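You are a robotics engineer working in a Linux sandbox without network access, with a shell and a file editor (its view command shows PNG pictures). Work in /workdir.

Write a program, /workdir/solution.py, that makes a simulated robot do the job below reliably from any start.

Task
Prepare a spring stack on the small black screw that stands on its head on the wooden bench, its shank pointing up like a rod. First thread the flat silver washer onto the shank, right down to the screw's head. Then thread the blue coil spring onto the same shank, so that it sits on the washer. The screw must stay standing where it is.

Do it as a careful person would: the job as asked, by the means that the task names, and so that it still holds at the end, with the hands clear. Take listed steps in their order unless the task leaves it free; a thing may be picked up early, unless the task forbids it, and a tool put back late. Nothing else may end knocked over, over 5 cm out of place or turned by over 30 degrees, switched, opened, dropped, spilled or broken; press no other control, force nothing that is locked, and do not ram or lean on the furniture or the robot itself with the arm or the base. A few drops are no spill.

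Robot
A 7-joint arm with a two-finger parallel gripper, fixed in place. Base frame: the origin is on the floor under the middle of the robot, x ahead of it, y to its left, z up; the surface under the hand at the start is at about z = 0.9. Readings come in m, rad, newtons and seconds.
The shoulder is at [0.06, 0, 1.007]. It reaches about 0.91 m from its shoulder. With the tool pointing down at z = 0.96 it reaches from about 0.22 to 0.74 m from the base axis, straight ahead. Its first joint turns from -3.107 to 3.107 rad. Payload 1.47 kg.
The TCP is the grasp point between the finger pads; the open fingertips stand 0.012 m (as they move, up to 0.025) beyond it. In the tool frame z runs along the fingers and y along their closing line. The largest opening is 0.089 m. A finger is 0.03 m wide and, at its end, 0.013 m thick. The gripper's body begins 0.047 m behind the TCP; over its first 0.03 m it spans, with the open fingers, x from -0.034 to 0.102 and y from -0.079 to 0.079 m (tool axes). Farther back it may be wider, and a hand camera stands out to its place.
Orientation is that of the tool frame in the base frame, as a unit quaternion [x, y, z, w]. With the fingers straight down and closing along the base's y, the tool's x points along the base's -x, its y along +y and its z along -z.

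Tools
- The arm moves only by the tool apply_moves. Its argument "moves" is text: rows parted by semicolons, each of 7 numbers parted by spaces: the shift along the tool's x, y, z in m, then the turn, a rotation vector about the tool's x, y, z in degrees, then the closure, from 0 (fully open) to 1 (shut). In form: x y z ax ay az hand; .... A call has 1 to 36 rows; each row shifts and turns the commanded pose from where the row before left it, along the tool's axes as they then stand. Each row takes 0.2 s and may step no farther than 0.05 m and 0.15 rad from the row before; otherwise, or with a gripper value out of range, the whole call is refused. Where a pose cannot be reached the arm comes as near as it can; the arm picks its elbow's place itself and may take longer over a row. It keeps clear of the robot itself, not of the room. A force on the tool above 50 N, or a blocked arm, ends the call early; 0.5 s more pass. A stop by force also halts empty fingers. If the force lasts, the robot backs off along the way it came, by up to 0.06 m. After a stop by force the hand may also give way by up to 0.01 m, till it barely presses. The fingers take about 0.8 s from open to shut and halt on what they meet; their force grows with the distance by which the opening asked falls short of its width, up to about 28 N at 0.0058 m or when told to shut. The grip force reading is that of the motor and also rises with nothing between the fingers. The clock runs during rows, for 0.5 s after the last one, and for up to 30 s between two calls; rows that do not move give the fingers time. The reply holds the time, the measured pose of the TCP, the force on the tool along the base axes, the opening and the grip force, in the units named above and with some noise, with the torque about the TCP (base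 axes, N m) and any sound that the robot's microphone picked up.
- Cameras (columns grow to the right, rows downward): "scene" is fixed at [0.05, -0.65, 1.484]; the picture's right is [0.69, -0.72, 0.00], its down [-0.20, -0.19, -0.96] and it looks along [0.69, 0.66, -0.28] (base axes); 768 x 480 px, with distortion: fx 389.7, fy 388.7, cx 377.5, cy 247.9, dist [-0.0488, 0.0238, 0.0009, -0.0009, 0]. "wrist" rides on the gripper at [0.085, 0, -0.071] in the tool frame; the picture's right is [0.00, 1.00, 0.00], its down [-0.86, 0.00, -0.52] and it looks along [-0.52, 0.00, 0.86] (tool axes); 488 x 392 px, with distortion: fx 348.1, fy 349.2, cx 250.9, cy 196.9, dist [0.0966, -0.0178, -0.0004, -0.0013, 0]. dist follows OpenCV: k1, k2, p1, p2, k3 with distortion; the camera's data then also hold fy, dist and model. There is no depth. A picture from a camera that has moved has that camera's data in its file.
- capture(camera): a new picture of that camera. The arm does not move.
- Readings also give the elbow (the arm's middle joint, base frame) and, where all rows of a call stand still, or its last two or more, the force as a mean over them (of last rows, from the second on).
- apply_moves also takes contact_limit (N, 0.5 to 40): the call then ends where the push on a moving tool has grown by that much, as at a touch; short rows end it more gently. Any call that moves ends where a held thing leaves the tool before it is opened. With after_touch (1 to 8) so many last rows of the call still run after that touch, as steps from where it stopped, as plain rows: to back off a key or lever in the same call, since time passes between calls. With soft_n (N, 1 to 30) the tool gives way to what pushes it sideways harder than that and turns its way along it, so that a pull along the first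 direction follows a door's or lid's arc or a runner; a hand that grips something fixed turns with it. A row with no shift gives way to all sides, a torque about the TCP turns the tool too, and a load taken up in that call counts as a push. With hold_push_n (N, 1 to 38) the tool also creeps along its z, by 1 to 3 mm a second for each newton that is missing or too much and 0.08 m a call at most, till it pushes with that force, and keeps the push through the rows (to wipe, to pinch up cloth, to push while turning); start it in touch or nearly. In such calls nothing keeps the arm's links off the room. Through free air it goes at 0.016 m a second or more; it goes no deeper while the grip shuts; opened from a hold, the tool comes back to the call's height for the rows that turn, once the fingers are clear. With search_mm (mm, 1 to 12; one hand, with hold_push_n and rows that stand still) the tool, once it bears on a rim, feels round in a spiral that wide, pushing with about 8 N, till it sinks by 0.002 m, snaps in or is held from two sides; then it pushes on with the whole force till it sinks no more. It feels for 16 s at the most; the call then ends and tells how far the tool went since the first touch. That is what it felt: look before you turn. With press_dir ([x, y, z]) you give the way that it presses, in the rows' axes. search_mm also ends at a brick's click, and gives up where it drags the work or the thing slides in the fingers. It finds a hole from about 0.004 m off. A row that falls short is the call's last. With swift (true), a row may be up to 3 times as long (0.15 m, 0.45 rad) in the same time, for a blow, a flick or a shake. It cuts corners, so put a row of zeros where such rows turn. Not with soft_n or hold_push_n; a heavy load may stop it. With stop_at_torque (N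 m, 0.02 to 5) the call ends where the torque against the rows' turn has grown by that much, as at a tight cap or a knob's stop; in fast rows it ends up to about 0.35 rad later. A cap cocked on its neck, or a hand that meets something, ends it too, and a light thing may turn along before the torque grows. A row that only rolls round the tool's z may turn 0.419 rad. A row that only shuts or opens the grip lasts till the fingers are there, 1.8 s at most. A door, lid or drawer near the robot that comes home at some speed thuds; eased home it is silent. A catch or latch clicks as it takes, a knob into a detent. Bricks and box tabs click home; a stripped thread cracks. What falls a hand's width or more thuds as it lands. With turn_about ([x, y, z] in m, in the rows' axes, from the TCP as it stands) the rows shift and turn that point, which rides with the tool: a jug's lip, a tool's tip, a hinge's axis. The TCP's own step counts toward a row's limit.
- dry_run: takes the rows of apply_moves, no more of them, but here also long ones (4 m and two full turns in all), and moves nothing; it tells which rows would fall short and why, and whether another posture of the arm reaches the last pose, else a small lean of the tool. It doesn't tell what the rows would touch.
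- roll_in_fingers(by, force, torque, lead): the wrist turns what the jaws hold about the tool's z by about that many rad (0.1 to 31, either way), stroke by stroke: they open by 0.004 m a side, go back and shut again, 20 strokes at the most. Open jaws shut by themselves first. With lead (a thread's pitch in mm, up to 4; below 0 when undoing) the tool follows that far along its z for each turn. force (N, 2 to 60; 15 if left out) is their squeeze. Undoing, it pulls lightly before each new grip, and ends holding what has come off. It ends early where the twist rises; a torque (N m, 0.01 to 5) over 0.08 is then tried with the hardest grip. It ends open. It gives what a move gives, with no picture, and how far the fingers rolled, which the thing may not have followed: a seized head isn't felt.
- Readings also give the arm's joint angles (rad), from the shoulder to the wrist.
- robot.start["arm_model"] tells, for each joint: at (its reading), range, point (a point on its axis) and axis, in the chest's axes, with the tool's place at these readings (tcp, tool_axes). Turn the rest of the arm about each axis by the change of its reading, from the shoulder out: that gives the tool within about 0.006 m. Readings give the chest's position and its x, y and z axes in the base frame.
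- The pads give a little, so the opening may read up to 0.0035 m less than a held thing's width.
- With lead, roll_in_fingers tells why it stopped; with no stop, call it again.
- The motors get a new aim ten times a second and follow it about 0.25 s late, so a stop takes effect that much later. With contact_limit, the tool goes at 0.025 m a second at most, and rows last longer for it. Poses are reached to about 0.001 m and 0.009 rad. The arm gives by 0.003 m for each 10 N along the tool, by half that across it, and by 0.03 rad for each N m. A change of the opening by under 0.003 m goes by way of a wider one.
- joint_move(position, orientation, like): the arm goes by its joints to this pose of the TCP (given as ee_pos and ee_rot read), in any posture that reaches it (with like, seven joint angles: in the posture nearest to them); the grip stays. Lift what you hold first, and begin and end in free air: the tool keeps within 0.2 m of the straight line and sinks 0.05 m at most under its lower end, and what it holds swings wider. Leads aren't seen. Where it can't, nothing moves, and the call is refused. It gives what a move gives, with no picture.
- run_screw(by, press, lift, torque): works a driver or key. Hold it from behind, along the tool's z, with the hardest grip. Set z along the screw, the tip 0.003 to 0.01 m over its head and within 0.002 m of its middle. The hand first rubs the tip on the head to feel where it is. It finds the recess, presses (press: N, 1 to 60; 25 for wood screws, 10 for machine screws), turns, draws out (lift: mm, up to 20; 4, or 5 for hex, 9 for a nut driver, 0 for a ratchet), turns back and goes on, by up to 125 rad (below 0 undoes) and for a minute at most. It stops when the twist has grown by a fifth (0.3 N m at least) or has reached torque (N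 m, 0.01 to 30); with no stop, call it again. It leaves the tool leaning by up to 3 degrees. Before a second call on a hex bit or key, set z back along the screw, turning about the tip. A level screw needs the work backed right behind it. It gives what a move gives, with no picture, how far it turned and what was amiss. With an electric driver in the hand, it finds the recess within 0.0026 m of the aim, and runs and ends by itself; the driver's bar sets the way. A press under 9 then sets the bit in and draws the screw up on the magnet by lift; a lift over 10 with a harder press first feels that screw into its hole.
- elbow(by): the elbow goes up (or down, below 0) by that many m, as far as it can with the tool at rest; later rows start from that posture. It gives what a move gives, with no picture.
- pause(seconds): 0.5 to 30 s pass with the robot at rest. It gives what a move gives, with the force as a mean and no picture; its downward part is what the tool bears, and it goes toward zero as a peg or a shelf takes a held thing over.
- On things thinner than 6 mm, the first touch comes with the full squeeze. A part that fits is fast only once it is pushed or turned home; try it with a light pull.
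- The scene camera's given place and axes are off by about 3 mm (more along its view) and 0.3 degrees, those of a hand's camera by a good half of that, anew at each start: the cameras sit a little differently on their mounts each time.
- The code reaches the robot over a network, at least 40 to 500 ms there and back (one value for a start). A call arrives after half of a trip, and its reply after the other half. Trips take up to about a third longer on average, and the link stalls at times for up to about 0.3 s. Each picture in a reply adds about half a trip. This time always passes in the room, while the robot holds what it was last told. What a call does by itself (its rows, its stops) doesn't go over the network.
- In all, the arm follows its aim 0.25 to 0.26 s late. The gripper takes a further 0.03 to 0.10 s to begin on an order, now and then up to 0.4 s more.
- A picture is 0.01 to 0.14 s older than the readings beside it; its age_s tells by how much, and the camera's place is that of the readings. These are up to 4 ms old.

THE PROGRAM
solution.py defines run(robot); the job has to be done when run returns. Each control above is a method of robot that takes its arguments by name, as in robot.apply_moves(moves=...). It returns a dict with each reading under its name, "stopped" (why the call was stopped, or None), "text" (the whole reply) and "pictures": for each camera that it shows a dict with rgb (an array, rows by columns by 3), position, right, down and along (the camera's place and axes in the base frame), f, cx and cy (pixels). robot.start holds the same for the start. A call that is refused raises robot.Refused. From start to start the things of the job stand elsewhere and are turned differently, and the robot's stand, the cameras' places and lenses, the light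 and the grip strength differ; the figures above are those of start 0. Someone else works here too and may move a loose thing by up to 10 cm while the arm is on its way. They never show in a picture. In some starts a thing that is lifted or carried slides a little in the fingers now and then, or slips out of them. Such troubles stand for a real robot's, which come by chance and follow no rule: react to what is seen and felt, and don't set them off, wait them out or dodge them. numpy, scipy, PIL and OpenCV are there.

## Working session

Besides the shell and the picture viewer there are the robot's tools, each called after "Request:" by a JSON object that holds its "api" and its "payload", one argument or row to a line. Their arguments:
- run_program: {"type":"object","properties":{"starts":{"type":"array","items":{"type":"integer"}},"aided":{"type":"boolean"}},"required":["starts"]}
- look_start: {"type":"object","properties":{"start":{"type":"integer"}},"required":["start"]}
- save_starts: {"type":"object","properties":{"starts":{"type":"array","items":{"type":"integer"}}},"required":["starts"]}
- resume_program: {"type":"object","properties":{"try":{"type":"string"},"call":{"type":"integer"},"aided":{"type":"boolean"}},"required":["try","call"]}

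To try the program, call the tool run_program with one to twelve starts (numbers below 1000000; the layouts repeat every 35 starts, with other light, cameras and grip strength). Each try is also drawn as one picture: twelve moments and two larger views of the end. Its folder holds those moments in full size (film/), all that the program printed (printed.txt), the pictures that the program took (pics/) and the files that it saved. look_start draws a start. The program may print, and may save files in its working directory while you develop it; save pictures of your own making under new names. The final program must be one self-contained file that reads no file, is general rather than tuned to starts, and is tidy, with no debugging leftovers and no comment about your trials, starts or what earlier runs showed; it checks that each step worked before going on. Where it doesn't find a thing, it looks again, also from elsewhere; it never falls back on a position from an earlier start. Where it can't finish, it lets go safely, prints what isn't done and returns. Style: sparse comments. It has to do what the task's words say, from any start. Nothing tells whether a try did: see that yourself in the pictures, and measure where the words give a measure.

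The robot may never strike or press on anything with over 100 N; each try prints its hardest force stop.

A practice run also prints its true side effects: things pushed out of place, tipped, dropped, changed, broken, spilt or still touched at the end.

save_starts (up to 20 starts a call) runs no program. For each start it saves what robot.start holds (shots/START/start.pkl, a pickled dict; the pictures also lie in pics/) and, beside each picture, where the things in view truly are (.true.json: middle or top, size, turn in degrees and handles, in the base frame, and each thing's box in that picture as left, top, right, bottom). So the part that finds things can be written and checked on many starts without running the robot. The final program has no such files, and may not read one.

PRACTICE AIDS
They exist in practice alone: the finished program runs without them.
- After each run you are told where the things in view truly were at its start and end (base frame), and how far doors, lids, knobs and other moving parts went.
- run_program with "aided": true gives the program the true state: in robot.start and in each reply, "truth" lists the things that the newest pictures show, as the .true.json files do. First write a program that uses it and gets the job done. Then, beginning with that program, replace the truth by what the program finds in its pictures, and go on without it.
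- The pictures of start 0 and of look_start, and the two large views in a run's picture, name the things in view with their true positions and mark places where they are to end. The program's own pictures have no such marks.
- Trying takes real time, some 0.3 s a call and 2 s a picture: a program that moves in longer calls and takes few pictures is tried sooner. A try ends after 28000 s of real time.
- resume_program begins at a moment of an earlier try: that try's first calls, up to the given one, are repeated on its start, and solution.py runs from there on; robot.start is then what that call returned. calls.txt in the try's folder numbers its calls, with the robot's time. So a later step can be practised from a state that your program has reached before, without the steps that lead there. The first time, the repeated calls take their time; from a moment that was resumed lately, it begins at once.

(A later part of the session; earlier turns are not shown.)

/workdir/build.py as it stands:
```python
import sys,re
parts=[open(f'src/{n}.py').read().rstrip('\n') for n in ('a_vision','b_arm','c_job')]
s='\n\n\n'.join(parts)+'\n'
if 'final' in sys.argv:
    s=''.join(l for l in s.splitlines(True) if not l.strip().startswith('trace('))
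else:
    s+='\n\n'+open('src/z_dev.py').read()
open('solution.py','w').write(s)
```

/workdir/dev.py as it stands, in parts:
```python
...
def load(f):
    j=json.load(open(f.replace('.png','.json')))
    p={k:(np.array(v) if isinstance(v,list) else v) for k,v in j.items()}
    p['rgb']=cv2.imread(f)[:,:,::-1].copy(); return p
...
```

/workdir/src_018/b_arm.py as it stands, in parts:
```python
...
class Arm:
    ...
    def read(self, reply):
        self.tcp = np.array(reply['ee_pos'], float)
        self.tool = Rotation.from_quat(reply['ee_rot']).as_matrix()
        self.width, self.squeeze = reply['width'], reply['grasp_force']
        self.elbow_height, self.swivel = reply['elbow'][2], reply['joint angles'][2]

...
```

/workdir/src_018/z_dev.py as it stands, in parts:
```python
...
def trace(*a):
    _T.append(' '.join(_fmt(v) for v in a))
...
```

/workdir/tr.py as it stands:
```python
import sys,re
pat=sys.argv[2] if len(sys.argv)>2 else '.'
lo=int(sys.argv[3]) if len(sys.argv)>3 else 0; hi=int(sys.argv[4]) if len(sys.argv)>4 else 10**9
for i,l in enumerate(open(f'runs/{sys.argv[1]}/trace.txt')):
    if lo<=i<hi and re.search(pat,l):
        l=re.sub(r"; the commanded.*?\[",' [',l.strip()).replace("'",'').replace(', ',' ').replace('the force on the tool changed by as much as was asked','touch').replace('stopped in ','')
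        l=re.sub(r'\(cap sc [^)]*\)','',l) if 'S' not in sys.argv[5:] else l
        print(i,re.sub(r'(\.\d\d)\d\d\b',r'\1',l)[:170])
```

Request:
{"api": "run_program", "payload": {
  "starts": [1000,1001,1002,1003,1004,1005,1006,1007,1008,1009,1010,1011],
  "aided": false
}}

```text
start 1000: the program ran to its end; ended at 118 s after 61 calls; force stops 0; side effects: none; picture: runs/019_start1000/film.png
truly, at the start (base frame, m): washer middle [0.488, 0.262, 0.901], turned -133.0 degrees; cap screw middle [0.525, 0.162, 0.915], turned 116.0 degrees; die spring middle [0.569, -0.041, 0.919], turned -147.0 degrees; cracked rusty washer middle [0.691, -0.09, 0.905], turned 35.0 degrees; blue parts bin middle [0.699, -0.063, 0.93], turned -45.0 degrees; cracked rusty washer middle [0.71, -0.031, 0.905], turned -95.0 degrees
truly, at the end (base frame, m): washer middle [0.526, 0.162, 0.911], turned -142.0 degrees; cap screw middle [0.525, 0.162, 0.915], turned 116.0 degrees; die spring middle [0.525, 0.162, 0.931], turned -120.0 degrees; o-ring middle [0.721, 0.156, 0.902], turned -135.0 degrees; blue parts bin middle [0.699, -0.063, 0.93], turned -45.0 degrees; red shop rag middle [0.318, 0.346, 0.903]; cracked rusty washer middle [0.691, -0.09, 0.905], turned 35.0 degrees; felt oil dauber middle [0.863, 0.311, 0.943], turned -135.0 degrees
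truly, parts that move: left finishing bench drawer slides from 0 (shut) to 415 (open) mm: 0 at the start, 0 to 0 on the way, 0 at the end
The washer and the spring are on the screw.

start 1001: the program ran to its end; ended at 146 s after 75 calls; force stops 0; side effects: none; picture: runs/019_start1001/film.png
truly, at the start (base frame, m): washer middle [0.629, 0.242, 0.901], turned 168.0 degrees; cap screw middle [0.585, 0.113, 0.915], turned -55.0 degrees; die spring middle [0.554, 0.214, 0.919], turned 116.0 degrees; blue parts bin middle [0.681, -0.026, 0.93], turned -45.0 degrees; cracked rusty washer middle [0.672, -0.053, 0.905], turned 35.0 degrees; cracked rusty washer middle [0.692, 0.006, 0.905], turned -95.0 degrees
truly, at the end (base frame, m): washer middle [0.585, 0.113, 0.911], turned 133.0 degrees; cap screw middle [0.585, 0.113, 0.915], turned -55.0 degrees; die spring middle [0.585, 0.113, 0.931], turned 103.0 degrees; o-ring middle [0.702, 0.193, 0.902], turned -135.0 degrees; cracked rusty washer middle [0.692, 0.006, 0.905], turned -95.0 degrees; blue parts bin middle [0.681, -0.026, 0.93], turned -45.0 degrees; cracked rusty washer middle [0.672, -0.053, 0.905], turned 35.0 degrees; green parts bin middle [0.808, -0.153, 0.93], turned -45.0 degrees; paint brush middle [0.907, -0.012, 0.908], turned -42.0 degrees; red shop rag middle [0.354, 0.382, 0.903]; felt oil dauber middle [0.898, 0.347, 0.943], turned -135.0 degrees; inspection stamp middle [0.82, 0.424, 0.934], turned -45.0 degrees
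The washer and the spring are on the screw.

start 1002: the program ran to its end; ended at 139 s after 73 calls; force stops 0; side effects: none; picture: runs/019_start1002/film.png
truly, at the start (base frame, m): washer middle [0.548, 0.34, 0.901], turned -8.0 degrees; cap screw middle [0.462, 0.208, 0.915], turned -31.0 degrees; die spring middle [0.334, 0.154, 0.919], turned -110.0 degrees; blue parts bin middle [0.609, -0.027, 0.93], turned -45.0 degrees; cracked rusty washer middle [0.6, -0.054, 0.905], turned 35.0 degrees; cracked rusty washer middle [0.619, 0.005, 0.905], turned -95.0 degrees; green parts bin middle [0.736, -0.155, 0.93], turned -45.0 degrees
truly, at the end (base frame, m): washer middle [0.463, 0.208, 0.911], turned -12.0 degrees; cap screw middle [0.462, 0.208, 0.915], turned -31.0 degrees; die spring middle [0.463, 0.208, 0.931], turned -110.0 degrees; o-ring middle [0.63, 0.192, 0.902], turned -135.0 degrees; red shop rag middle [0.283, 0.382, 0.903]; cracked rusty washer middle [0.619, 0.005, 0.905], turned -95.0 degrees; left finishing bench drawer middle [0.541, 0.158, 0.778], slid to 0.0 (shut 0.0, open 0.415); blue parts bin middle [0.609, -0.027, 0.93], turned -45.0 degrees; inspection stamp middle [0.749, 0.424, 0.934], turned -45.0 degrees; blue ink pad middle [0.665, 0.509, 0.906], turned -45.0 degrees; felt oil dauber middle [0.827, 0.347, 0.943], turned -135.0 degrees
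truly, parts that move: left finishing bench drawer slides from 0 (shut) to 415 (open) mm: 0 at the start, 0 to 0 on the way, 0 at the end
The washer and the spring are on the screw.

start 1003: the program ran to its end; ended at 158 s after 83 calls; force stops 0; side effects: none; picture: runs/019_start1003/film.png
truly, at the start (base frame, m): washer middle [0.538, 0.329, 0.901], turned 75.0 degrees; cap screw middle [0.66, 0.151, 0.915], turned 52.0 degrees; die spring middle [0.33, 0.108, 0.919], turned 159.0 degrees; cracked rusty washer middle [0.597, -0.066, 0.905], turned 35.0 degrees; blue parts bin middle [0.605, -0.039, 0.93], turned -45.0 degrees; cracked rusty washer middle [0.616, -0.007, 0.905], turned -95.0 degrees
truly, at the end (base frame, m): cap screw middle [0.66, 0.151, 0.915], turned 52.0 degrees; die spring middle [0.66, 0.15, 0.931], turned 147.0 degrees; o-ring middle [0.626, 0.18, 0.902], turned -135.0 degrees; cracked rusty washer middle [0.616, -0.007, 0.905], turned -95.0 degrees; blue parts bin middle [0.605, -0.039, 0.93], turned -45.0 degrees; felt oil dauber middle [0.827, 0.276, 0.943], turned -135.0 degrees; inspection stamp middle [0.749, 0.354, 0.934], turned -45.0 degrees; felt oil pad middle [0.905, 0.198, 0.91], turned -135.0 degrees; paint brush middle [0.832, -0.025, 0.908], turned -42.0 degrees; left finishing bench drawer middle [0.541, 0.088, 0.778], slid to 0.0 (shut 0.0, open 0.415); blue ink pad middle [0.665, 0.439, 0.906], turned -45.0 degrees; green parts bin middle [0.733, -0.167, 0.93], turned -45.0 degrees; steel cup middle [1.047, 0.085, 0.943], turned -135.0 degrees; red shop rag middle [0.283, 0.311, 0.903]
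truly, parts that move: left finishing bench drawer slides from 0 (shut) to 415 (open) mm: 0 at the start, 0 to 0 on the way, 0 at the end
The washer and the spring are on the screw.

start 1004: the program ran to its end; ended at 176 s after 96 calls; force stops 0; side effects: none; picture: runs/019_start1004/film.png
truly, at the start (base frame, m): washer middle [0.581, 0.12, 0.901], turned 91.0 degrees; cap screw middle [0.618, -0.006, 0.915], turned 115.0 degrees; die spring middle [0.528, 0.05, 0.919], turned 131.0 degrees; red shop rag middle [0.283, 0.311, 0.903]; left finishing bench drawer middle [0.541, 0.088, 0.778], slid to 0.0 (shut 0.0, open 0.415); o-ring middle [0.72, 0.086, 0.902], turned -135.0 degrees
truly, at the end (base frame, m): washer middle [0.618, -0.005, 0.911], turned 82.0 degrees; cap screw middle [0.618, -0.005, 0.915], turned 115.0 degrees; die spring middle [0.615, -0.006, 0.931], turned 47.0 degrees; blue parts bin middle [0.699, -0.133, 0.93], turned -45.0 degrees; o-ring middle [0.72, 0.086, 0.902], turned -135.0 degrees; left finishing bench drawer middle [0.541, 0.088, 0.778], slid to 0.0 (shut 0.0, open 0.415); felt oil dauber middle [0.827, 0.276, 0.943], turned -135.0 degrees; felt oil pad middle [0.905, 0.198, 0.91], turned -135.0 degrees; inspection stamp middle [0.749, 0.354, 0.934], turned -45.0 degrees
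truly, parts that move: left finishing bench drawer slides from 0 (shut) to 415 (open) mm: 0 at the start, 0 to 0 on the way, 0 at the end
The washer and the spring are on the screw.

start 1005: the program ran to its end; ended at 138 s after 70 calls; force stops 0; side effects: none; picture: runs/019_start1005/film.png
truly, at the start (base frame, m): washer middle [0.583, 0.174, 0.901], turned -101.0 degrees; cap screw middle [0.641, 0.071, 0.915], turned 17.0 degrees; die spring middle [0.35, 0.17, 0.919], turned -49.0 degrees; red shop rag middle [0.354, 0.382, 0.903]; o-ring middle [0.679, 0.171, 0.902], turned -135.0 degrees
truly, at the end (base frame, m): washer middle [0.64, 0.071, 0.911], turned -110.0 degrees; cap screw middle [0.641, 0.071, 0.915], turned 17.0 degrees; die spring middle [0.643, 0.07, 0.931], turned -38.0 degrees; cracked rusty washer middle [0.669, -0.017, 0.905], turned -95.0 degrees; blue parts bin middle [0.658, -0.049, 0.93], turned -45.0 degrees; o-ring middle [0.679, 0.171, 0.902], turned -135.0 degrees; cracked rusty washer middle [0.65, -0.076, 0.905], turned 35.0 degrees; paint brush middle [0.885, -0.034, 0.908], turned -42.0 degrees; green parts bin middle [0.786, -0.176, 0.93], turned -45.0 degrees; felt oil dauber middle [0.898, 0.347, 0.943], turned -135.0 degrees; felt oil pad middle [0.976, 0.269, 0.91], turned -135.0 degrees; inspection stamp middle [0.82, 0.424, 0.934], turned -45.0 degrees
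The washer and the spring are on the screw.

start 1006: the program ran to its end; ended at 129 s after 76 calls; force stops 0; side effects: none; picture: runs/019_start1006/film.png
truly, at the start (base frame, m): washer middle [0.582, 0.161, 0.901], turned 36.0 degrees; cap screw middle [0.585, 0.023, 0.915], turned 141.0 degrees; die spring middle [0.482, 0.069, 0.919], turned 135.0 degrees; red shop rag middle [0.318, 0.276, 0.903]; route card middle [0.544, 0.53, 0.901], turned -41.0 degrees
truly, at the end (base frame, m): washer middle [0.586, 0.022, 0.911], turned 30.0 degrees; cap screw middle [0.586, 0.023, 0.915], turned 141.0 degrees; die spring middle [0.585, 0.023, 0.931], turned 125.0 degrees; o-ring middle [0.715, 0.091, 0.902], turned -135.0 degrees; cracked rusty washer middle [0.704, -0.096, 0.905], turned -95.0 degrees; blue parts bin middle [0.694, -0.128, 0.93], turned -45.0 degrees; cracked rusty washer middle [0.685, -0.155, 0.905], turned 35.0 degrees; left finishing bench drawer middle [0.577, 0.052, 0.778], slid to 0.0 (shut 0.0, open 0.415); felt oil dauber middle [0.863, 0.24, 0.943], turned -135.0 degrees; inspection stamp middle [0.785, 0.318, 0.934], turned -45.0 degrees; green parts bin middle [0.821, -0.255, 0.93], turned -45.0 degrees; red shop rag middle [0.318, 0.276, 0.903]; paint brush middle [0.92, -0.114, 0.908], turned -42.0 degrees; felt oil pad middle [0.94, 0.163, 0.91], turned -135.0 degrees; blue ink pad middle [0.7, 0.403, 0.906], turned -45.0 degrees
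truly, parts that move: left finishing bench drawer slides from 0 (shut) to 415 (open) mm: 0 at the start, 0 to 0 on the way, 0 at the end
The washer and the spring are on the screw.

start 1007: the program ran to its end; ended at 115 s after 61 calls; force stops 0; side effects: none; picture: runs/019_start1007/film.png
truly, at the start (base frame, m): washer middle [0.553, 0.279, 0.901], turned 72.0 degrees; cap screw middle [0.532, 0.226, 0.915], turned 149.0 degrees; die spring middle [0.635, 0.115, 0.919], turned 148.0 degrees; blue parts bin middle [0.605, -0.031, 0.93], turned -45.0 degrees; cracked rusty washer middle [0.597, -0.058, 0.905], turned 35.0 degrees; cracked rusty washer middle [0.616, 0.001, 0.905], turned -95.0 degrees
truly, at the end (base frame, m): washer middle [0.533, 0.227, 0.911], turned 73.0 degrees; cap screw middle [0.533, 0.226, 0.915], turned 149.0 degrees; die spring middle [0.534, 0.227, 0.931], turned 168.0 degrees; o-ring middle [0.626, 0.188, 0.902], turned -135.0 degrees; blue parts bin middle [0.605, -0.031, 0.93], turned -45.0 degrees; inspection stamp middle [0.749, 0.424, 0.934], turned -45.0 degrees; cracked rusty washer middle [0.597, -0.058, 0.905], turned 35.0 degrees; red shop rag middle [0.283, 0.382, 0.903]; felt oil dauber middle [0.827, 0.347, 0.943], turned -135.0 degrees; blue ink pad middle [0.665, 0.509, 0.906], turned -45.0 degrees; felt oil pad middle [0.905, 0.269, 0.91], turned -135.0 degrees; paint brush middle [0.832, -0.017, 0.908], turned -42.0 degrees; route card middle [0.509, 0.636, 0.901], turned -41.0 degrees
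The washer and the spring are on the screw.

start 1008: the program ran to its end; ended at 123 s after 68 calls; force stops 0; side effects: none; picture: runs/019_start1008/film.png
truly, at the start (base frame, m): washer middle [0.576, 0.121, 0.901], turned 5.0 degrees; cap screw middle [0.58, -0.04, 0.915], turned 17.0 degrees; die spring middle [0.553, 0.003, 0.919], turned 50.0 degrees; red shop rag middle [0.354, 0.311, 0.903]
truly, at the end (base frame, m): washer middle [0.58, -0.041, 0.911], turned -11.0 degrees; cap screw middle [0.58, -0.04, 0.915], turned 18.0 degrees; die spring middle [0.579, -0.04, 0.931], turned 50.0 degrees; blue parts bin middle [0.659, -0.119, 0.93], turned -45.0 degrees; cracked rusty washer middle [0.67, -0.087, 0.905], turned -95.0 degrees; cracked rusty washer middle [0.65, -0.146, 0.905], turned 35.0 degrees; o-ring middle [0.68, 0.1, 0.902], turned -135.0 degrees; left finishing bench drawer middle [0.612, 0.087, 0.778], slid to 0.0 (shut 0.0, open 0.415); green parts bin middle [0.786, -0.246, 0.93], turned -45.0 degrees; paint brush middle [0.885, -0.105, 0.908], turned -42.0 degrees
truly, parts that move: left finishing bench drawer slides from 0 (shut) to 415 (open) mm: 0 at the start, 0 to 0 on the way, 0 at the end
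The washer and the spring are on the screw.

start 1009: the program ran to its end; ended at 163 s after 73 calls; force stops 0; side effects: none; picture: runs/019_start1009/film.png
truly, at the start (base frame, m): washer middle [0.456, 0.292, 0.901], turned -140.0 degrees; cap screw middle [0.484, 0.209, 0.915], turned -128.0 degrees; die spring middle [0.329, 0.04, 0.919], turned 49.0 degrees; red shop rag middle [0.247, 0.346, 0.903]
truly, at the end (base frame, m): washer middle [0.483, 0.21, 0.911], turned -136.0 degrees; cap screw middle [0.484, 0.209, 0.915], turned -128.0 degrees; die spring middle [0.484, 0.21, 0.931], turned 67.0 degrees; o-ring middle [0.667, 0.229, 0.902], turned -135.0 degrees; blue parts bin middle [0.646, 0.009, 0.93], turned -45.0 degrees; red shop rag middle [0.247, 0.346, 0.903]; cracked rusty washer middle [0.637, -0.018, 0.905], turned 35.0 degrees; inspection stamp middle [0.714, 0.389, 0.934], turned -45.0 degrees; blue ink pad middle [0.629, 0.474, 0.906], turned -45.0 degrees; felt oil dauber middle [0.792, 0.311, 0.943], turned -135.0 degrees; felt oil pad middle [0.87, 0.234, 0.91], turned -135.0 degrees; route card middle [0.474, 0.601, 0.901], turned -41.0 degrees
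The washer and the spring are on the screw.

start 1010: the program ran to its end; ended at 144 s after 65 calls; force stops 0; side effects: none; picture: runs/019_start1010/film.png
truly, at the start (base frame, m): washer middle [0.699, 0.219, 0.901], turned -146.0 degrees; cap screw middle [0.68, 0.033, 0.915], turned 77.0 degrees; die spring middle [0.497, 0.226, 0.919], turned -15.0 degrees; red shop rag middle [0.354, 0.382, 0.903]
truly, at the end (base frame, m): washer middle [0.679, 0.034, 0.911], turned -164.0 degrees; cap screw middle [0.68, 0.033, 0.915], turned 76.0 degrees; die spring middle [0.683, 0.031, 0.931], turned -42.0 degrees; blue parts bin middle [0.746, -0.039, 0.93], turned -45.0 degrees; cracked rusty washer middle [0.757, -0.007, 0.905], turned -95.0 degrees; cracked rusty washer middle [0.737, -0.066, 0.905], turned 35.0 degrees; o-ring middle [0.767, 0.18, 0.902], turned -135.0 degrees; green parts bin middle [0.873, -0.166, 0.93], turned -45.0 degrees; left finishing bench drawer middle [0.612, 0.158, 0.778], slid to 0.0 (shut 0.0, open 0.415); paint brush middle [0.972, -0.025, 0.908], turned -42.0 degrees; felt oil dauber middle [0.898, 0.347, 0.943], turned -135.0 degrees; felt oil pad middle [0.976, 0.269, 0.91], turned -135.0 degrees; inspection stamp middle [0.82, 0.424, 0.934], turned -45.0 degrees
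truly, parts that move: left finishing bench drawer slides from 0 (shut) to 415 (open) mm: 0 at the start, 0 to 0 on the way, 0 at the end
The washer and the spring are on the screw.

start 1011: the program ran to its end; ended at 126 s after 61 calls; force stops 0; side effects: none; picture: runs/019_start1011/film.png
truly, at the start (base frame, m): washer middle [0.583, 0.346, 0.901], turned 40.0 degrees; cap screw middle [0.575, 0.231, 0.915], turned -153.0 degrees; die spring middle [0.581, 0.171, 0.919], turned 63.0 degrees; red shop rag middle [0.283, 0.311, 0.903]; o-ring middle [0.716, 0.207, 0.902], turned -135.0 degrees; blue ink pad middle [0.665, 0.439, 0.906], turned -45.0 degrees
truly, at the end (base frame, m): washer middle [0.576, 0.232, 0.911], turned 31.0 degrees; cap screw middle [0.575, 0.231, 0.915], turned -153.0 degrees; die spring middle [0.576, 0.232, 0.931], turned 72.0 degrees; o-ring middle [0.716, 0.207, 0.902], turned -135.0 degrees; inspection stamp middle [0.749, 0.354, 0.934], turned -45.0 degrees; blue ink pad middle [0.665, 0.439, 0.906], turned -45.0 degrees; felt oil dauber middle [0.827, 0.276, 0.943], turned -135.0 degrees; cracked rusty washer middle [0.705, 0.019, 0.905], turned -95.0 degrees; blue parts bin middle [0.694, -0.013, 0.93], turned -45.0 degrees; left finishing bench drawer middle [0.541, 0.088, 0.778], slid to 0.0 (shut 0.0, open 0.415); cracked rusty washer middle [0.686, -0.04, 0.905], turned 35.0 degrees; red shop rag middle [0.283, 0.311, 0.903]; felt oil pad middle [0.905, 0.198, 0.91], turned -135.0 degrees; route card middle [0.509, 0.566, 0.901], turned -41.0 degrees
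truly, parts that move: left finishing bench drawer slides from 0 (shut) to 415 (open) mm: 0 at the start, 0 to 0 on the way, 0 at the end
The washer and the spring are on the screw.
```

View /workdir/runs/019_start1003/film.png

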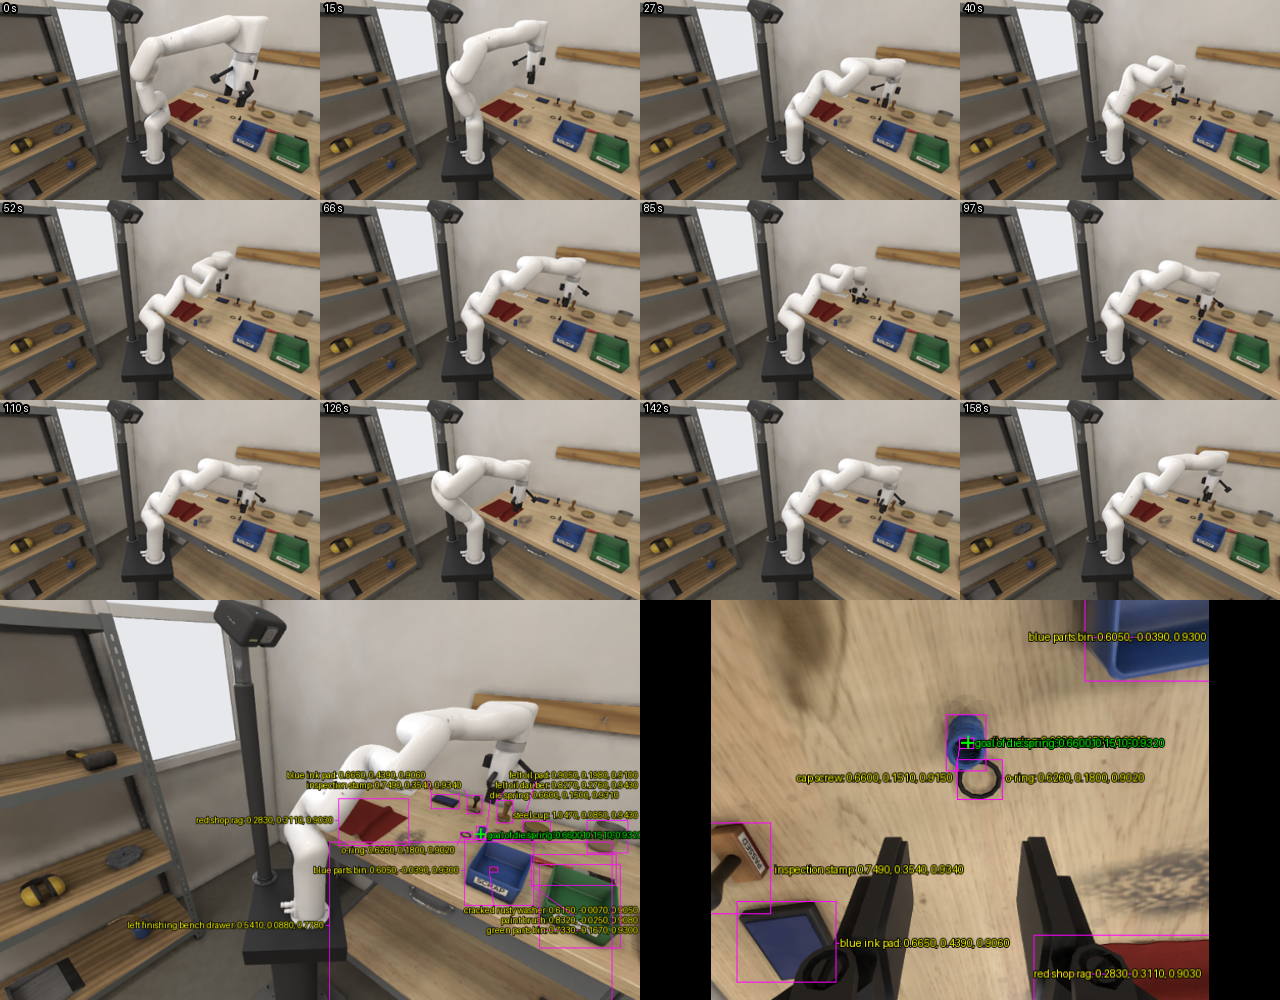

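View /workdir/runs/019_start1010/film.png

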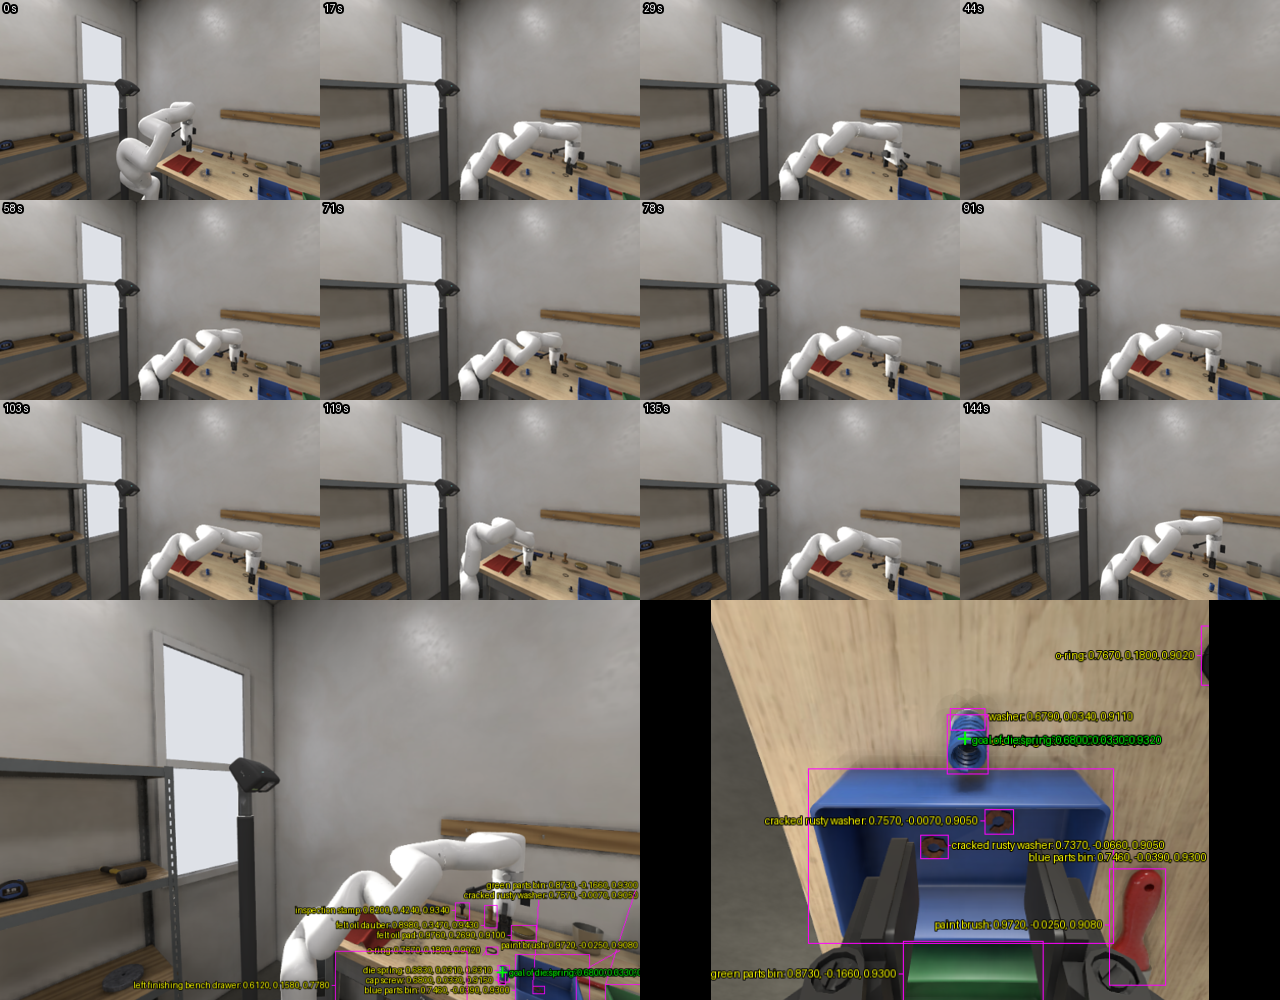

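```bash
cd /workdir && cut -c1-220 runs/019_start1010/calls.txt | tail -32; ls runs/019_start1010/pics runs/019_start1010/film; grep -c 'left the tool' runs/019_*/calls.txt
```

```text
34 76.1 s capture
35 77.9 s apply_moves
36 84.8 s apply_moves
37 87.4 s apply_moves
38 89.5 s apply_moves
39 90.7 s apply_moves
40 91.0 s capture
41 93.2 s apply_moves
42 95.6 s apply_moves
43 95.9 s capture
44 100.0 s apply_moves
45 103.2 s apply_moves
46 103.5 s capture
47 105.3 s apply_moves
48 107.1 s apply_moves
49 109.4 s apply_moves
50 112.2 s apply_moves
51 112.5 s capture
52 114.8 s apply_moves
53 115.1 s capture
54 118.6 s apply_moves
55 121.2 s apply_moves
56 121.5 s capture
57 125.9 s apply_moves
58 126.2 s capture
59 128.4 s apply_moves
60 135.2 s apply_moves
61 138.0 s apply_moves
62 140.2 s apply_moves
63 140.4 s capture
64 142.4 s apply_moves
65 143.8 s apply_moves
runs/019_start1010/film:
00_0s.png
01_17s.png
02_29s.png
03_44s.png
04_58s.png
05_71s.png
06_78s.png
07_91s.png
08_103s.png
09_119s.png
10_135s.png
11_144s.png

runs/019_start1010/pics:
000_scene.json
000_scene.png
000_wrist.json
000_wrist.png
002_wrist.json
002_wrist.png
005_wrist.json
005_wrist.png
007_wrist.json
007_wrist.png
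010_wrist.json
010_wrist.png
012_wrist.json
012_wrist.png
015_wrist.json
015_wrist.png
017_wrist.json
017_wrist.png
020_wrist.json
020_wrist.png
025_wrist.json
025_wrist.png
032_wrist.json
032_wrist.png
034_wrist.json
034_wrist.png
044_wrist.json
044_wrist.png
053_wrist.json
053_wrist.png
056_wrist.json
056_wrist.png
061_wrist.json
061_wrist.png
067_wrist.json
067_wrist.png
069_wrist.json
069_wrist.png
073_wrist.json
073_wrist.png
076_wrist.json
076_wrist.png
082_wrist.json
082_wrist.png
runs/019_start1000/calls.txt:0
runs/019_start1001/calls.txt:0
runs/019_start1002/calls.txt:0
runs/019_start1003/calls.txt:0
runs/019_start1004/calls.txt:0
runs/019_start1005/calls.txt:0
runs/019_start1006/calls.txt:0
runs/019_start1007/calls.txt:0
runs/019_start1008/calls.txt:0
runs/019_start1009/calls.txt:0
runs/019_start1010/calls.txt:0
runs/019_start1011/calls.txt:0
```

```bash
cd /workdir && python build.py && python -m py_compile solution.py
```

```text
(no output)
```

Request:
{"api": "run_program", "payload": {
  "starts": [1004,1005,1010],
  "aided": true
}}

```text
start 1004: the program ran to its end; ended at 105 s after 59 calls; force stops 0; side effects: none; picture: runs/020_start1004/film.png
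truly, at the start (base frame, m): washer middle [0.581, 0.12, 0.901], turned 91.0 degrees; cap screw middle [0.618, -0.006, 0.915], turned 115.0 degrees; die spring middle [0.528, 0.05, 0.919], turned 131.0 degrees; red shop rag middle [0.283, 0.311, 0.903]; left finishing bench drawer middle [0.541, 0.088, 0.778], slid to 0.0 (shut 0.0, open 0.415); o-ring middle [0.72, 0.086, 0.902], turned -135.0 degrees
truly, at the end (base frame, m): washer middle [0.618, -0.006, 0.911], turned 81.0 degrees; cap screw middle [0.618, -0.006, 0.915], turned 114.0 degrees; die spring middle [0.619, -0.007, 0.931], turned 122.0 degrees; cracked rusty washer middle [0.709, -0.101, 0.905], turned -95.0 degrees; blue parts bin middle [0.699, -0.133, 0.93], turned -45.0 degrees; o-ring middle [0.72, 0.086, 0.902], turned -135.0 degrees; cracked rusty washer middle [0.69, -0.16, 0.905], turned 35.0 degrees; left finishing bench drawer middle [0.541, 0.088, 0.778], slid to 0.0 (shut 0.0, open 0.415); green parts bin middle [0.826, -0.26, 0.93], turned -45.0 degrees; paint brush middle [0.925, -0.119, 0.908], turned -42.0 degrees; felt oil dauber middle [0.827, 0.276, 0.943], turned -135.0 degrees; felt oil pad middle [0.905, 0.198, 0.91], turned -135.0 degrees; inspection stamp middle [0.749, 0.354, 0.934], turned -45.0 degrees
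truly, parts that move: left finishing bench drawer slides from 0 (shut) to 415 (open) mm: 0 at the start, 0 to 0 on the way, 0 at the end
The washer and the spring are on the screw.
t 105.2 retries 0

start 1005: the program ran to its end; ended at 430 s after 226 calls; force stops 0; side effects: none; picture: runs/020_start1005/film.png
truly, at the start (base frame, m): washer middle [0.583, 0.174, 0.901], turned -101.0 degrees; cap screw middle [0.641, 0.071, 0.915], turned 17.0 degrees; die spring middle [0.35, 0.17, 0.919], turned -49.0 degrees; red shop rag middle [0.354, 0.382, 0.903]; o-ring middle [0.679, 0.171, 0.902], turned -135.0 degrees
truly, at the end (base frame, m): washer middle [0.642, 0.071, 0.911], turned -152.0 degrees; cap screw middle [0.641, 0.071, 0.915], turned 17.0 degrees; die spring middle [0.642, 0.071, 0.931], turned -61.0 degrees; cracked rusty washer middle [0.669, -0.017, 0.905], turned -95.0 degrees; blue parts bin middle [0.658, -0.049, 0.93], turned -45.0 degrees; o-ring middle [0.679, 0.171, 0.902], turned -135.0 degrees; paint brush middle [0.885, -0.034, 0.908], turned -42.0 degrees; green parts bin middle [0.786, -0.176, 0.93], turned -45.0 degrees; felt oil dauber middle [0.898, 0.347, 0.943], turned -135.0 degrees; felt oil pad middle [0.976, 0.269, 0.91], turned -135.0 degrees; inspection stamp middle [0.82, 0.424, 0.934], turned -45.0 degrees
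The washer and the spring are on the screw.
t 430.1 retries 6

start 1010: the program ran to its end; ended at 145 s after 65 calls; force stops 0; side effects: none; picture: runs/020_start1010/film.png
truly, at the start (base frame, m): washer middle [0.699, 0.219, 0.901], turned -146.0 degrees; cap screw middle [0.68, 0.033, 0.915], turned 77.0 degrees; die spring middle [0.497, 0.226, 0.919], turned -15.0 degrees; red shop rag middle [0.354, 0.382, 0.903]
truly, at the end (base frame, m): washer middle [0.681, 0.033, 0.911], turned -164.0 degrees; cap screw middle [0.68, 0.033, 0.915], turned 76.0 degrees; die spring middle [0.681, 0.033, 0.931], turned -43.0 degrees; blue parts bin middle [0.746, -0.039, 0.93], turned -45.0 degrees; cracked rusty washer middle [0.757, -0.007, 0.905], turned -95.0 degrees; cracked rusty washer middle [0.737, -0.066, 0.905], turned 35.0 degrees; o-ring middle [0.767, 0.18, 0.902], turned -135.0 degrees; green parts bin middle [0.873, -0.166, 0.93], turned -45.0 degrees; left finishing bench drawer middle [0.612, 0.158, 0.778], slid to 0.0 (shut 0.0, open 0.415); paint brush middle [0.972, -0.025, 0.908], turned -42.0 degrees; felt oil dauber middle [0.898, 0.347, 0.943], turned -135.0 degrees; felt oil pad middle [0.976, 0.269, 0.91], turned -135.0 degrees; inspection stamp middle [0.82, 0.424, 0.934], turned -45.0 degrees
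truly, parts that move: left finishing bench drawer slides from 0 (shut) to 415 (open) mm: 0 at the start, 0 to 0 on the way, 0 at the end
The washer and the spring are on the screw.
t 145.3 retries 0
```

```bash
cd /workdir && python tr.py 020_start1010 '.' 20 100 S | cut -c1-200
```

```text
20 carry 0.04
21 pic 11 call 34 t 76.40 [683.0 31.6 971.3] (washer [0.682 0.032 0.948] 0) (cap sc [0.68 0.033 0.915] 0) (die sp [0.497 0.226 0.919] 0)
22 held [-0.4 0.4 25.2] 0.06 0.69
23 off [-1.5 -0.2 34.1]
24 STOP call 36 row 33: touch [681.6 32.2 935.2] [1.3 0.2 0.1] 0.02
25 seat [0.4 0.0 10.0] True
26 pic 12 call 40 t 92.20 [681.0 32.0 995.1] (washer [0.681 0.033 0.911] 0) (cap sc [0.68 0.033 0.915] 0) (die sp [0.497 0.226 0.919] 0)
27 seated washer [-0.1 0.9 9.5] 0.88
28 pic 13 call 43 t 97.00 [496.0 226.2 1040.7] (washer [0.681 0.033 0.911] 0) (cap sc [0.68 0.033 0.915] 0) (die sp [0.497 0.226 0.919] 0)
29 located spring [497.7 225.9 900.0] [0.0 0.0 1000.0] 0.99
30 plan [0.61 0.0 -0.31 -0.79 0.0 0.0 0.58 -0.79 -0.84 0.0 0.0]
31 pic 14 call 46 t 104.70 [681.9 32.0 985.2] (washer [0.681 0.033 0.911] 0) (cap sc [0.68 0.033 0.915] 0) (die sp [0.497 0.226 0.919] 0)
32 screw [681.3 32.5 900.0] [-0.5 0.4 0.0] 0.97
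33 pic 15 call 51 t 113.80 [496.8 225.5 991.1] (washer [0.681 0.033 0.911] 0) (cap sc [0.68 0.033 0.915] 0) (die sp [0.497 0.226 0.919] 0)
34 pick spring [497.2 226.5 900.0] 0.87
35 pic 16 call 53 t 116.50 [496.2 226.8 972.5] (washer [0.681 0.033 0.911] 0) (cap sc [0.68 0.033 0.915] 0) (die sp [0.497 0.226 0.919] 0)
36 pick spring [497.7 226.4 900.0] 0.86
37 grasp [497.5 225.9 933.9] 0.02 14.90
38 pic 17 call 56 t 122.70 [497.5 225.9 933.9] (washer [0.681 0.033 0.911] 0) (cap sc [0.68 0.033 0.915] 0) (die sp [0.497 0.226 0.919] 0)
39 carry 0.06
40 pic 18 call 58 t 127.40 [680.6 30.9 990.7] (washer [0.681 0.033 0.911] 0) (cap sc [0.68 0.033 0.915] 0) (die sp [0.68 0.031 0.975] 0)
41 match 0.62
42 off [0.7 -0.6 31.5]
43 STOP call 60 row 29: touch [681.6 32.5 946.2] [-0.2 1.1 0.5] 0.02
44 seat [0.4 0.5 12.3] True
45 pic 19 call 63 t 141.70 [681.5 32.5 995.3] (washer [0.681 0.033 0.911] 0) (cap sc [0.68 0.033 0.915] 0) (die sp [0.681 0.033 0.931] 0)
46 seated spring [0.5 0.8 12.0] 0.69
```

```bash
cd /workdir && python tr.py 020_start1005 'held|grasp|STOP|seat|down|standup|raked|match|retry|off|carry|spot|located' 0 400 | cut -c1-150
```

```text
4 located screw [640.0 72.4 900.0] [0.0 0.0 1000.0] 1.00
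6 located washer [581.8 176.0 900.0] [0.0 0.0 1000.0] 1.00
18 STOP call 31 row 6: touch [582.1 176.3 924.8] [0.1 1.1 0.9] 0.03
19 grasp [582.3 175.8 925.3] 0.02 9.50
20 carry 0.04
21 STOP call 36 row 9: the held thing left the tool [640.6 72.5 969.9] [-0.1 1.0 0.3] 0.02
23 seated washer [3.1 4.1 9.5] 0.00
25 seated washer [0.0 0.0 9.5] 0.00
27 seated washer [0.0 0.0 9.5] 0.00
28 retry washer [640.1 73.0 944.6]
31 located washer [611.6 120.3 900.0] [0.0 0.0 1000.0] 1.00
37 retry washer [611.6 120.3 900.0]
40 located washer [627.3 196.8 900.0] [0.0 0.0 1000.0] 1.00
48 STOP call 78 row 7: touch [628.2 196.5 924.6] [-0.2 -0.3 0.5] 0.03
49 grasp [627.8 195.7 925.2] 0.02 8.80
50 carry 0.08
51 STOP call 83 row 9: the held thing left the tool [626.8 192.8 1005.6] [1.0 -2.6 0.3] 0.02
52 retry washer [625.6 193.7 980.4]
55 located washer [625.3 196.3 900.0] [0.0 0.0 1000.0] 1.00
63 STOP call 101 row 6: touch [626.0 195.4 924.9] [-0.6 0.2 0.6] 0.03
64 grasp [626.2 194.6 925.2] 0.02 9.10
65 carry 0.05
66 STOP call 106 row 4: the held thing left the tool [624.9 195.2 963.1] [-0.8 -1.0 -0.1] 0.02
67 retry washer [624.5 195.6 937.9]
70 located washer [626.3 195.6 900.0] [0.0 0.0 1000.0] 1.00
82 STOP call 130 row 9: touch [626.5 195.7 924.7] [-0.6 -0.3 0.8] 0.03
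83 grasp [627.9 194.1 925.2] 0.02 7.60
84 carry 0.04
85 STOP call 135 row 11: the held thing left the tool [638.0 92.8 970.5] [-0.1 -1.3 1.0] 0.02
87 seated washer [0.0 0.0 9.5] 0.00
89 seated washer [0.0 0.0 9.5] 0.00
91 seated washer [0.0 0.0 9.5] 0.00
92 retry washer [638.1 92.6 945.2]
95 located washer [632.0 156.3 900.0] [0.0 0.0 1000.0] 1.00
103 STOP call 165 row 8: touch [631.7 156.8 924.6] [-0.8 1.0 -0.2] 0.03
104 STOP call 167 row 2: the held thing left the tool [633.0 157.1 925.1] [-0.1 -0.6 0.7] 0.02
105 grasp [633.9 157.3 925.3] 0.02 9.60
106 carry 0.04
108 held [-2.5 -0.1 25.3] 0.02 0.84
109 off [-0.1 0.3 33.2]
110 STOP call 174 row 33: touch [643.5 70.0 935.3] [-0.4 -0.6 -0.2] 0.02
111 seat [1.1 0.4 10.0] True
113 seated washer [1.4 0.4 9.5] 0.59
115 located spring [349.1 170.8 900.0] [0.0 0.0 1000.0] 1.00
123 grasp [348.6 170.5 934.7] 0.02 9.40
125 carry 0.06
126 STOP call 195 row 15: the held thing left the tool [501.7 116.9 989.6] [-0.5 -0.7 -0.3] 0.02
127 retry spring [501.7 116.7 954.9]
132 located spring [424.1 142.7 900.0] [0.0 0.0 1000.0] 1.00
140 grasp [422.0 142.8 932.8] 0.02 11.10
142 carry 0.06
144 match 0.72
145 off [-1.0 0.1 33.2]
146 STOP call 221 row 30: touch [640.6 72.3 945.3] [-0.3 -0.2 0.8] 0.02
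147 seat [0.4 -0.6 12.5] True
149 seated spring [1.0 -0.7 12.0] 0.75
```

```bash
cd /workdir && python - <<'E'
import cv2,numpy as np,glob
rows=[]
for d in ('019_start1010','019_start1004','019_start1005'):
    fs=sorted(glob.glob(f'runs/{d}/pics/*wrist.png'))[-5:]
    print(fs)
    ims=[cv2.resize(cv2.imread(f)[90:330,170:330],None,fx=1.6,fy=1.6,interpolation=cv2.INTER_CUBIC) for f in fs]
    rows.append(np.hstack(ims))
cv2.imwrite('v/a.png',np.vstack(rows))
E
```

```text
['runs/019_start1010/pics/067_wrist.png', 'runs/019_start1010/pics/069_wrist.png', 'runs/019_start1010/pics/073_wrist.png', 'runs/019_start1010/pics/076_wrist.png', 'runs/019_start1010/pics/082_wrist.png']
['runs/019_start1004/pics/103_wrist.png', 'runs/019_start1004/pics/105_wrist.png', 'runs/019_start1004/pics/109_wrist.png', 'runs/019_start1004/pics/111_wrist.png', 'runs/019_start1004/pics/117_wrist.png']
['runs/019_start1005/pics/072_wrist.png', 'runs/019_start1005/pics/074_wrist.png', 'runs/019_start1005/pics/078_wrist.png', 'runs/019_start1005/pics/081_wrist.png', 'runs/019_start1005/pics/087_wrist.png']
```

View /workdir/v/a.png

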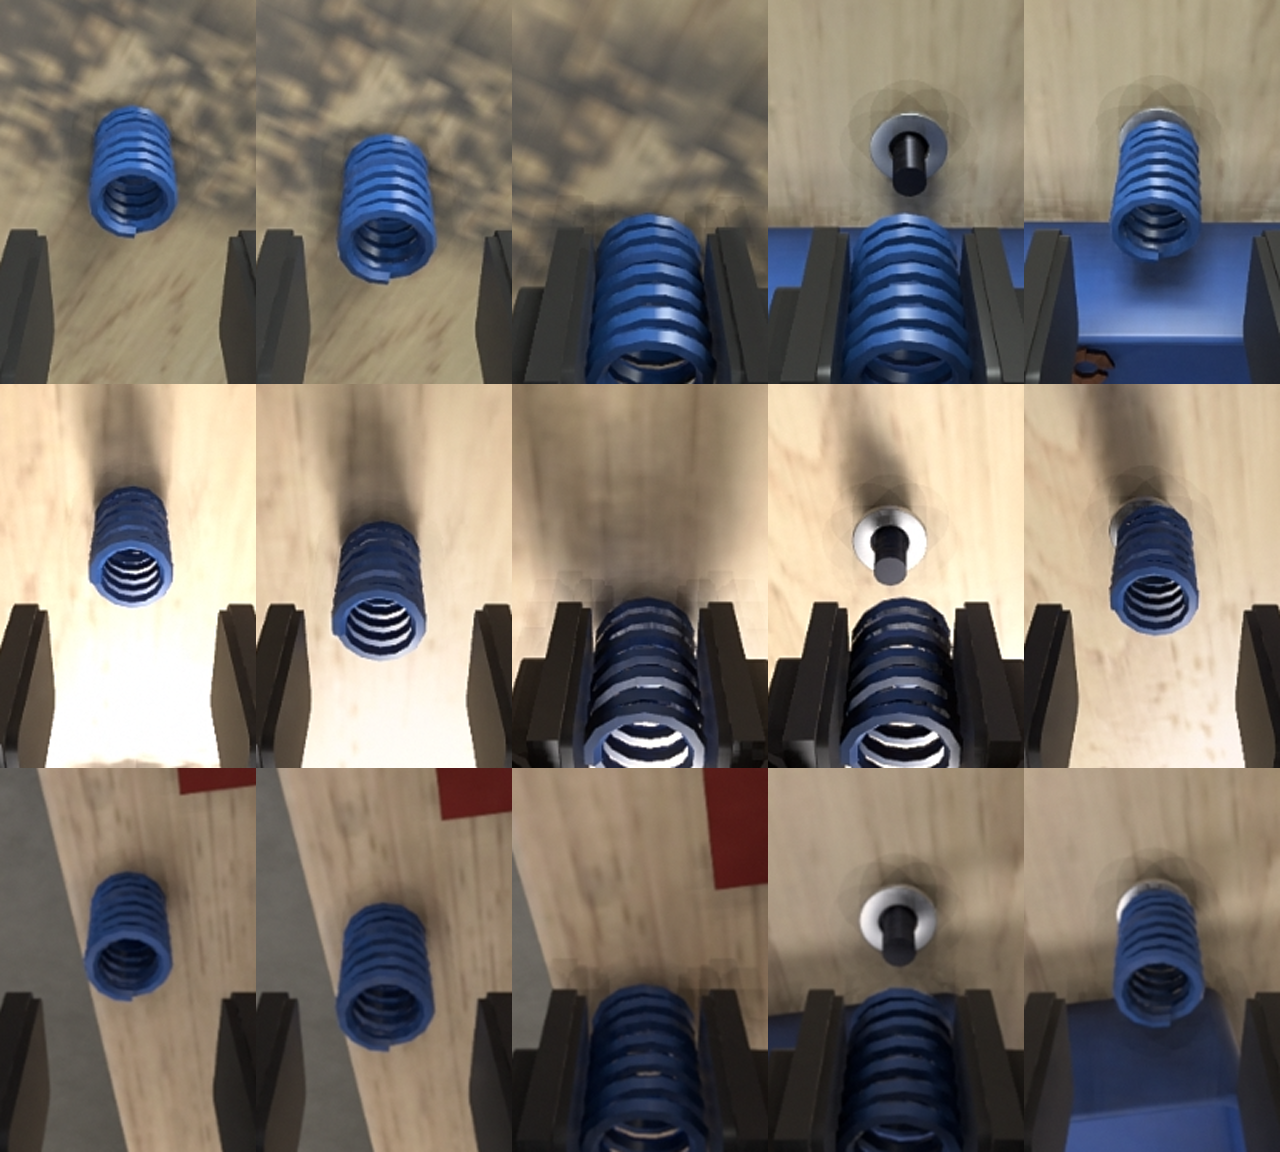

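```bash
cd /workdir && cat > cen.py <<'E'
import glob,pickle,re,sys,numpy as np
from scipy.spatial.transform import Rotation as R
rows=[]
for d in sorted(sum([glob.glob(f'runs/{p}*') for p in sys.argv[1:]],[])):
    try: L=open(d+'/trace.txt').read().splitlines(); log=pickle.load(open(d+'/log.pkl','rb'))
    except: continue
    seat=[l for l in L if l.startswith('seat [')][-1]; sd=[l for l in L if l.startswith('seated spring')]
    if not sd: continue
    f=lambda l: np.array(eval(re.search(r'\[.*?\]',l).group()))
    t={x['name']:np.array(x['centre']) for x in log[-1][1]['truth'] if 'centre' in x}
    tool=R.from_quat(log[-1][2]['ee_rot']).as_matrix()
    tr=(t['die spring']-t['cap screw'])*1e3*[1,1,0] if 'cap screw' in t else np.full(3,np.nan)
    a,b=f(seat)*[1,1,0]@tool,f(sd[-1])*[1,1,0]@tool
    rows.append(np.r_[a[:2],b[:2],(tr@tool)[:2]])
    if np.hypot(*tr[:2])>1.9 or np.hypot(*b[:2])>1.9: print(d[5:],np.round(rows[-1],1))
rows=np.array(rows); print(len(rows),np.round(np.nanmean(rows,0),2),np.round(np.nanstd(rows,0),2))
E
python cen.py 015 016 017 018 020
```

```text
015_start30 [-1.   1.4 -1.4  1.3 -1.4  1.4]
016_start5 [0.8 1.1 1.2 1.8 0.6 1.3]
016_start8 [-0.1 -0.  -1.8 -2.2 -1.4 -2.7]
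017_start109 [ 1.1 -0.6  1.3 -0.6  2.  -0.3]
017_start129 [1.1 0.8 0.9 0.6 1.6 1.2]
017_start139 [-0.4 -0.1 -0.6 -1.  -0.3 -2. ]
018_start141 [-0.1 -0.6 -1.1 -1.1 -1.4 -1.4]
018_start152 [-0.8  0.7 -0.9  2.8 -0.6  1.9]
47 [ 0.   -0.04 -0.24 -0.01 -0.08  0.01] [0.54 0.59 0.71 0.93 0.76 0.93]
```

```bash
cd /workdir && cp solution.py dev_020.py && cat > solution.py <<'E'
import numpy as np
def run(robot):
    def show(tag, rep):
        t = robot.capture(camera='wrist')['truth']
        print(tag, rep['ee_pos'], rep['force'], rep['width'], [(x['name'][:6], x['centre'], x['tilt']) for x in t if x['name'] in ('washer', 'cap screw', 'die spring')])
    show('start', robot.start)
    for w in (0.021, 0.0245, 0.028, 0.038):
        show('open', robot.apply_moves(moves='; '.join(['0 0 0 0 0 0 %.4f' % (1 - w / 0.089)] * 3)))
    show('up', robot.apply_moves(moves='; '.join(['0 0 -0.008 0 0 0 %.4f' % (1 - w / 0.089)] * 6)))
    for k in range(2):
        show('pause', robot.pause(seconds=30))
E
```

```text
(no output)
```

Request:
{"api": "resume_program", "payload": {
  "try": "019_start1010",
  "call": 60,
  "aided": true
}}

```text
start 1010: the program ran to its end; ended at 200 s after 15 calls; force stops 0; side effects: none; picture: runs/021_start1010/film.png
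truly, at the start (base frame, m): washer middle [0.699, 0.219, 0.901], turned -146.0 degrees; cap screw middle [0.68, 0.033, 0.915], turned 77.0 degrees; die spring middle [0.497, 0.226, 0.919], turned -15.0 degrees; red shop rag middle [0.354, 0.382, 0.903]
truly, at the end (base frame, m): washer middle [0.681, 0.034, 0.911], turned -163.0 degrees; cap screw middle [0.68, 0.033, 0.915], turned 76.0 degrees; die spring middle [0.682, 0.033, 0.931], turned -43.0 degrees; blue parts bin middle [0.746, -0.039, 0.93], turned -45.0 degrees; cracked rusty washer middle [0.757, -0.007, 0.905], turned -95.0 degrees; cracked rusty washer middle [0.737, -0.066, 0.905], turned 35.0 degrees; o-ring middle [0.767, 0.18, 0.902], turned -135.0 degrees; left finishing bench drawer middle [0.612, 0.158, 0.778], slid to 0.0 (shut 0.0, open 0.415); green parts bin middle [0.873, -0.166, 0.93], turned -45.0 degrees; paint brush middle [0.972, -0.025, 0.908], turned -42.0 degrees; felt oil dauber middle [0.898, 0.347, 0.943], turned -135.0 degrees; felt oil pad middle [0.976, 0.269, 0.91], turned -135.0 degrees; inspection stamp middle [0.82, 0.424, 0.934], turned -45.0 degrees
truly, parts that move: left finishing bench drawer slides from 0 (shut) to 415 (open) mm: 0 at the start, 0 to 0 on the way, 0 at the end
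start [0.6815, 0.0335, 0.9662] [0.8, -0.7, 0.5] 0.0245 [('washer', [0.68, 0.034, 0.911], 0), ('cap sc', [0.68, 0.033, 0.915], 0), ('die sp', [0.682, 0.033, 0.931], 0)]
open [0.6816, 0.0334, 0.9662] [-0.6, -0.8, 0.0] 0.0245 [('washer', [0.681, 0.034, 0.911], 0), ('cap sc', [0.68, 0.033, 0.915], 0), ('die sp', [0.682, 0.033, 0.931], 0)]
open [0.6806, 0.0332, 0.9662] [0.8, -0.4, 0.8] 0.0245 [('washer', [0.681, 0.034, 0.911], 0), ('cap sc', [0.68, 0.033, 0.915], 0), ('die sp', [0.682, 0.033, 0.931], 1)]
open [0.6806, 0.0333, 0.9662] [-0.5, -0.8, -0.1] 0.0276 [('washer', [0.681, 0.034, 0.911], 0), ('cap sc', [0.68, 0.033, 0.915], 0), ('die sp', [0.682, 0.033, 0.931], 0)]
open [0.6818, 0.0332, 0.9661] [0.1, -0.5, 0.3] 0.0378 [('washer', [0.681, 0.034, 0.911], 0), ('cap sc', [0.68, 0.033, 0.915], 0), ('die sp', [0.682, 0.033, 0.931], 0)]
up [0.682, 0.0341, 1.0136] [0.0, 0.0, -0.1] 0.0378 [('washer', [0.681, 0.034, 0.911], 0), ('cap sc', [0.68, 0.033, 0.915], 0), ('die sp', [0.682, 0.033, 0.931], 0)]
pause [0.6819, 0.0339, 1.0138] [0.2, 0.2, -0.3] 0.0378 [('washer', [0.681, 0.034, 0.911], 0), ('cap sc', [0.68, 0.033, 0.915], 0), ('die sp', [0.682, 0.033, 0.931], 0)]
pause [0.6819, 0.0339, 1.0138] [1.0, 1.0, -0.6] 0.0378 [('washer', [0.681, 0.034, 0.911], 0), ('cap sc', [0.68, 0.033, 0.915], 0), ('die sp', [0.682, 0.033, 0.931], 0)]
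```

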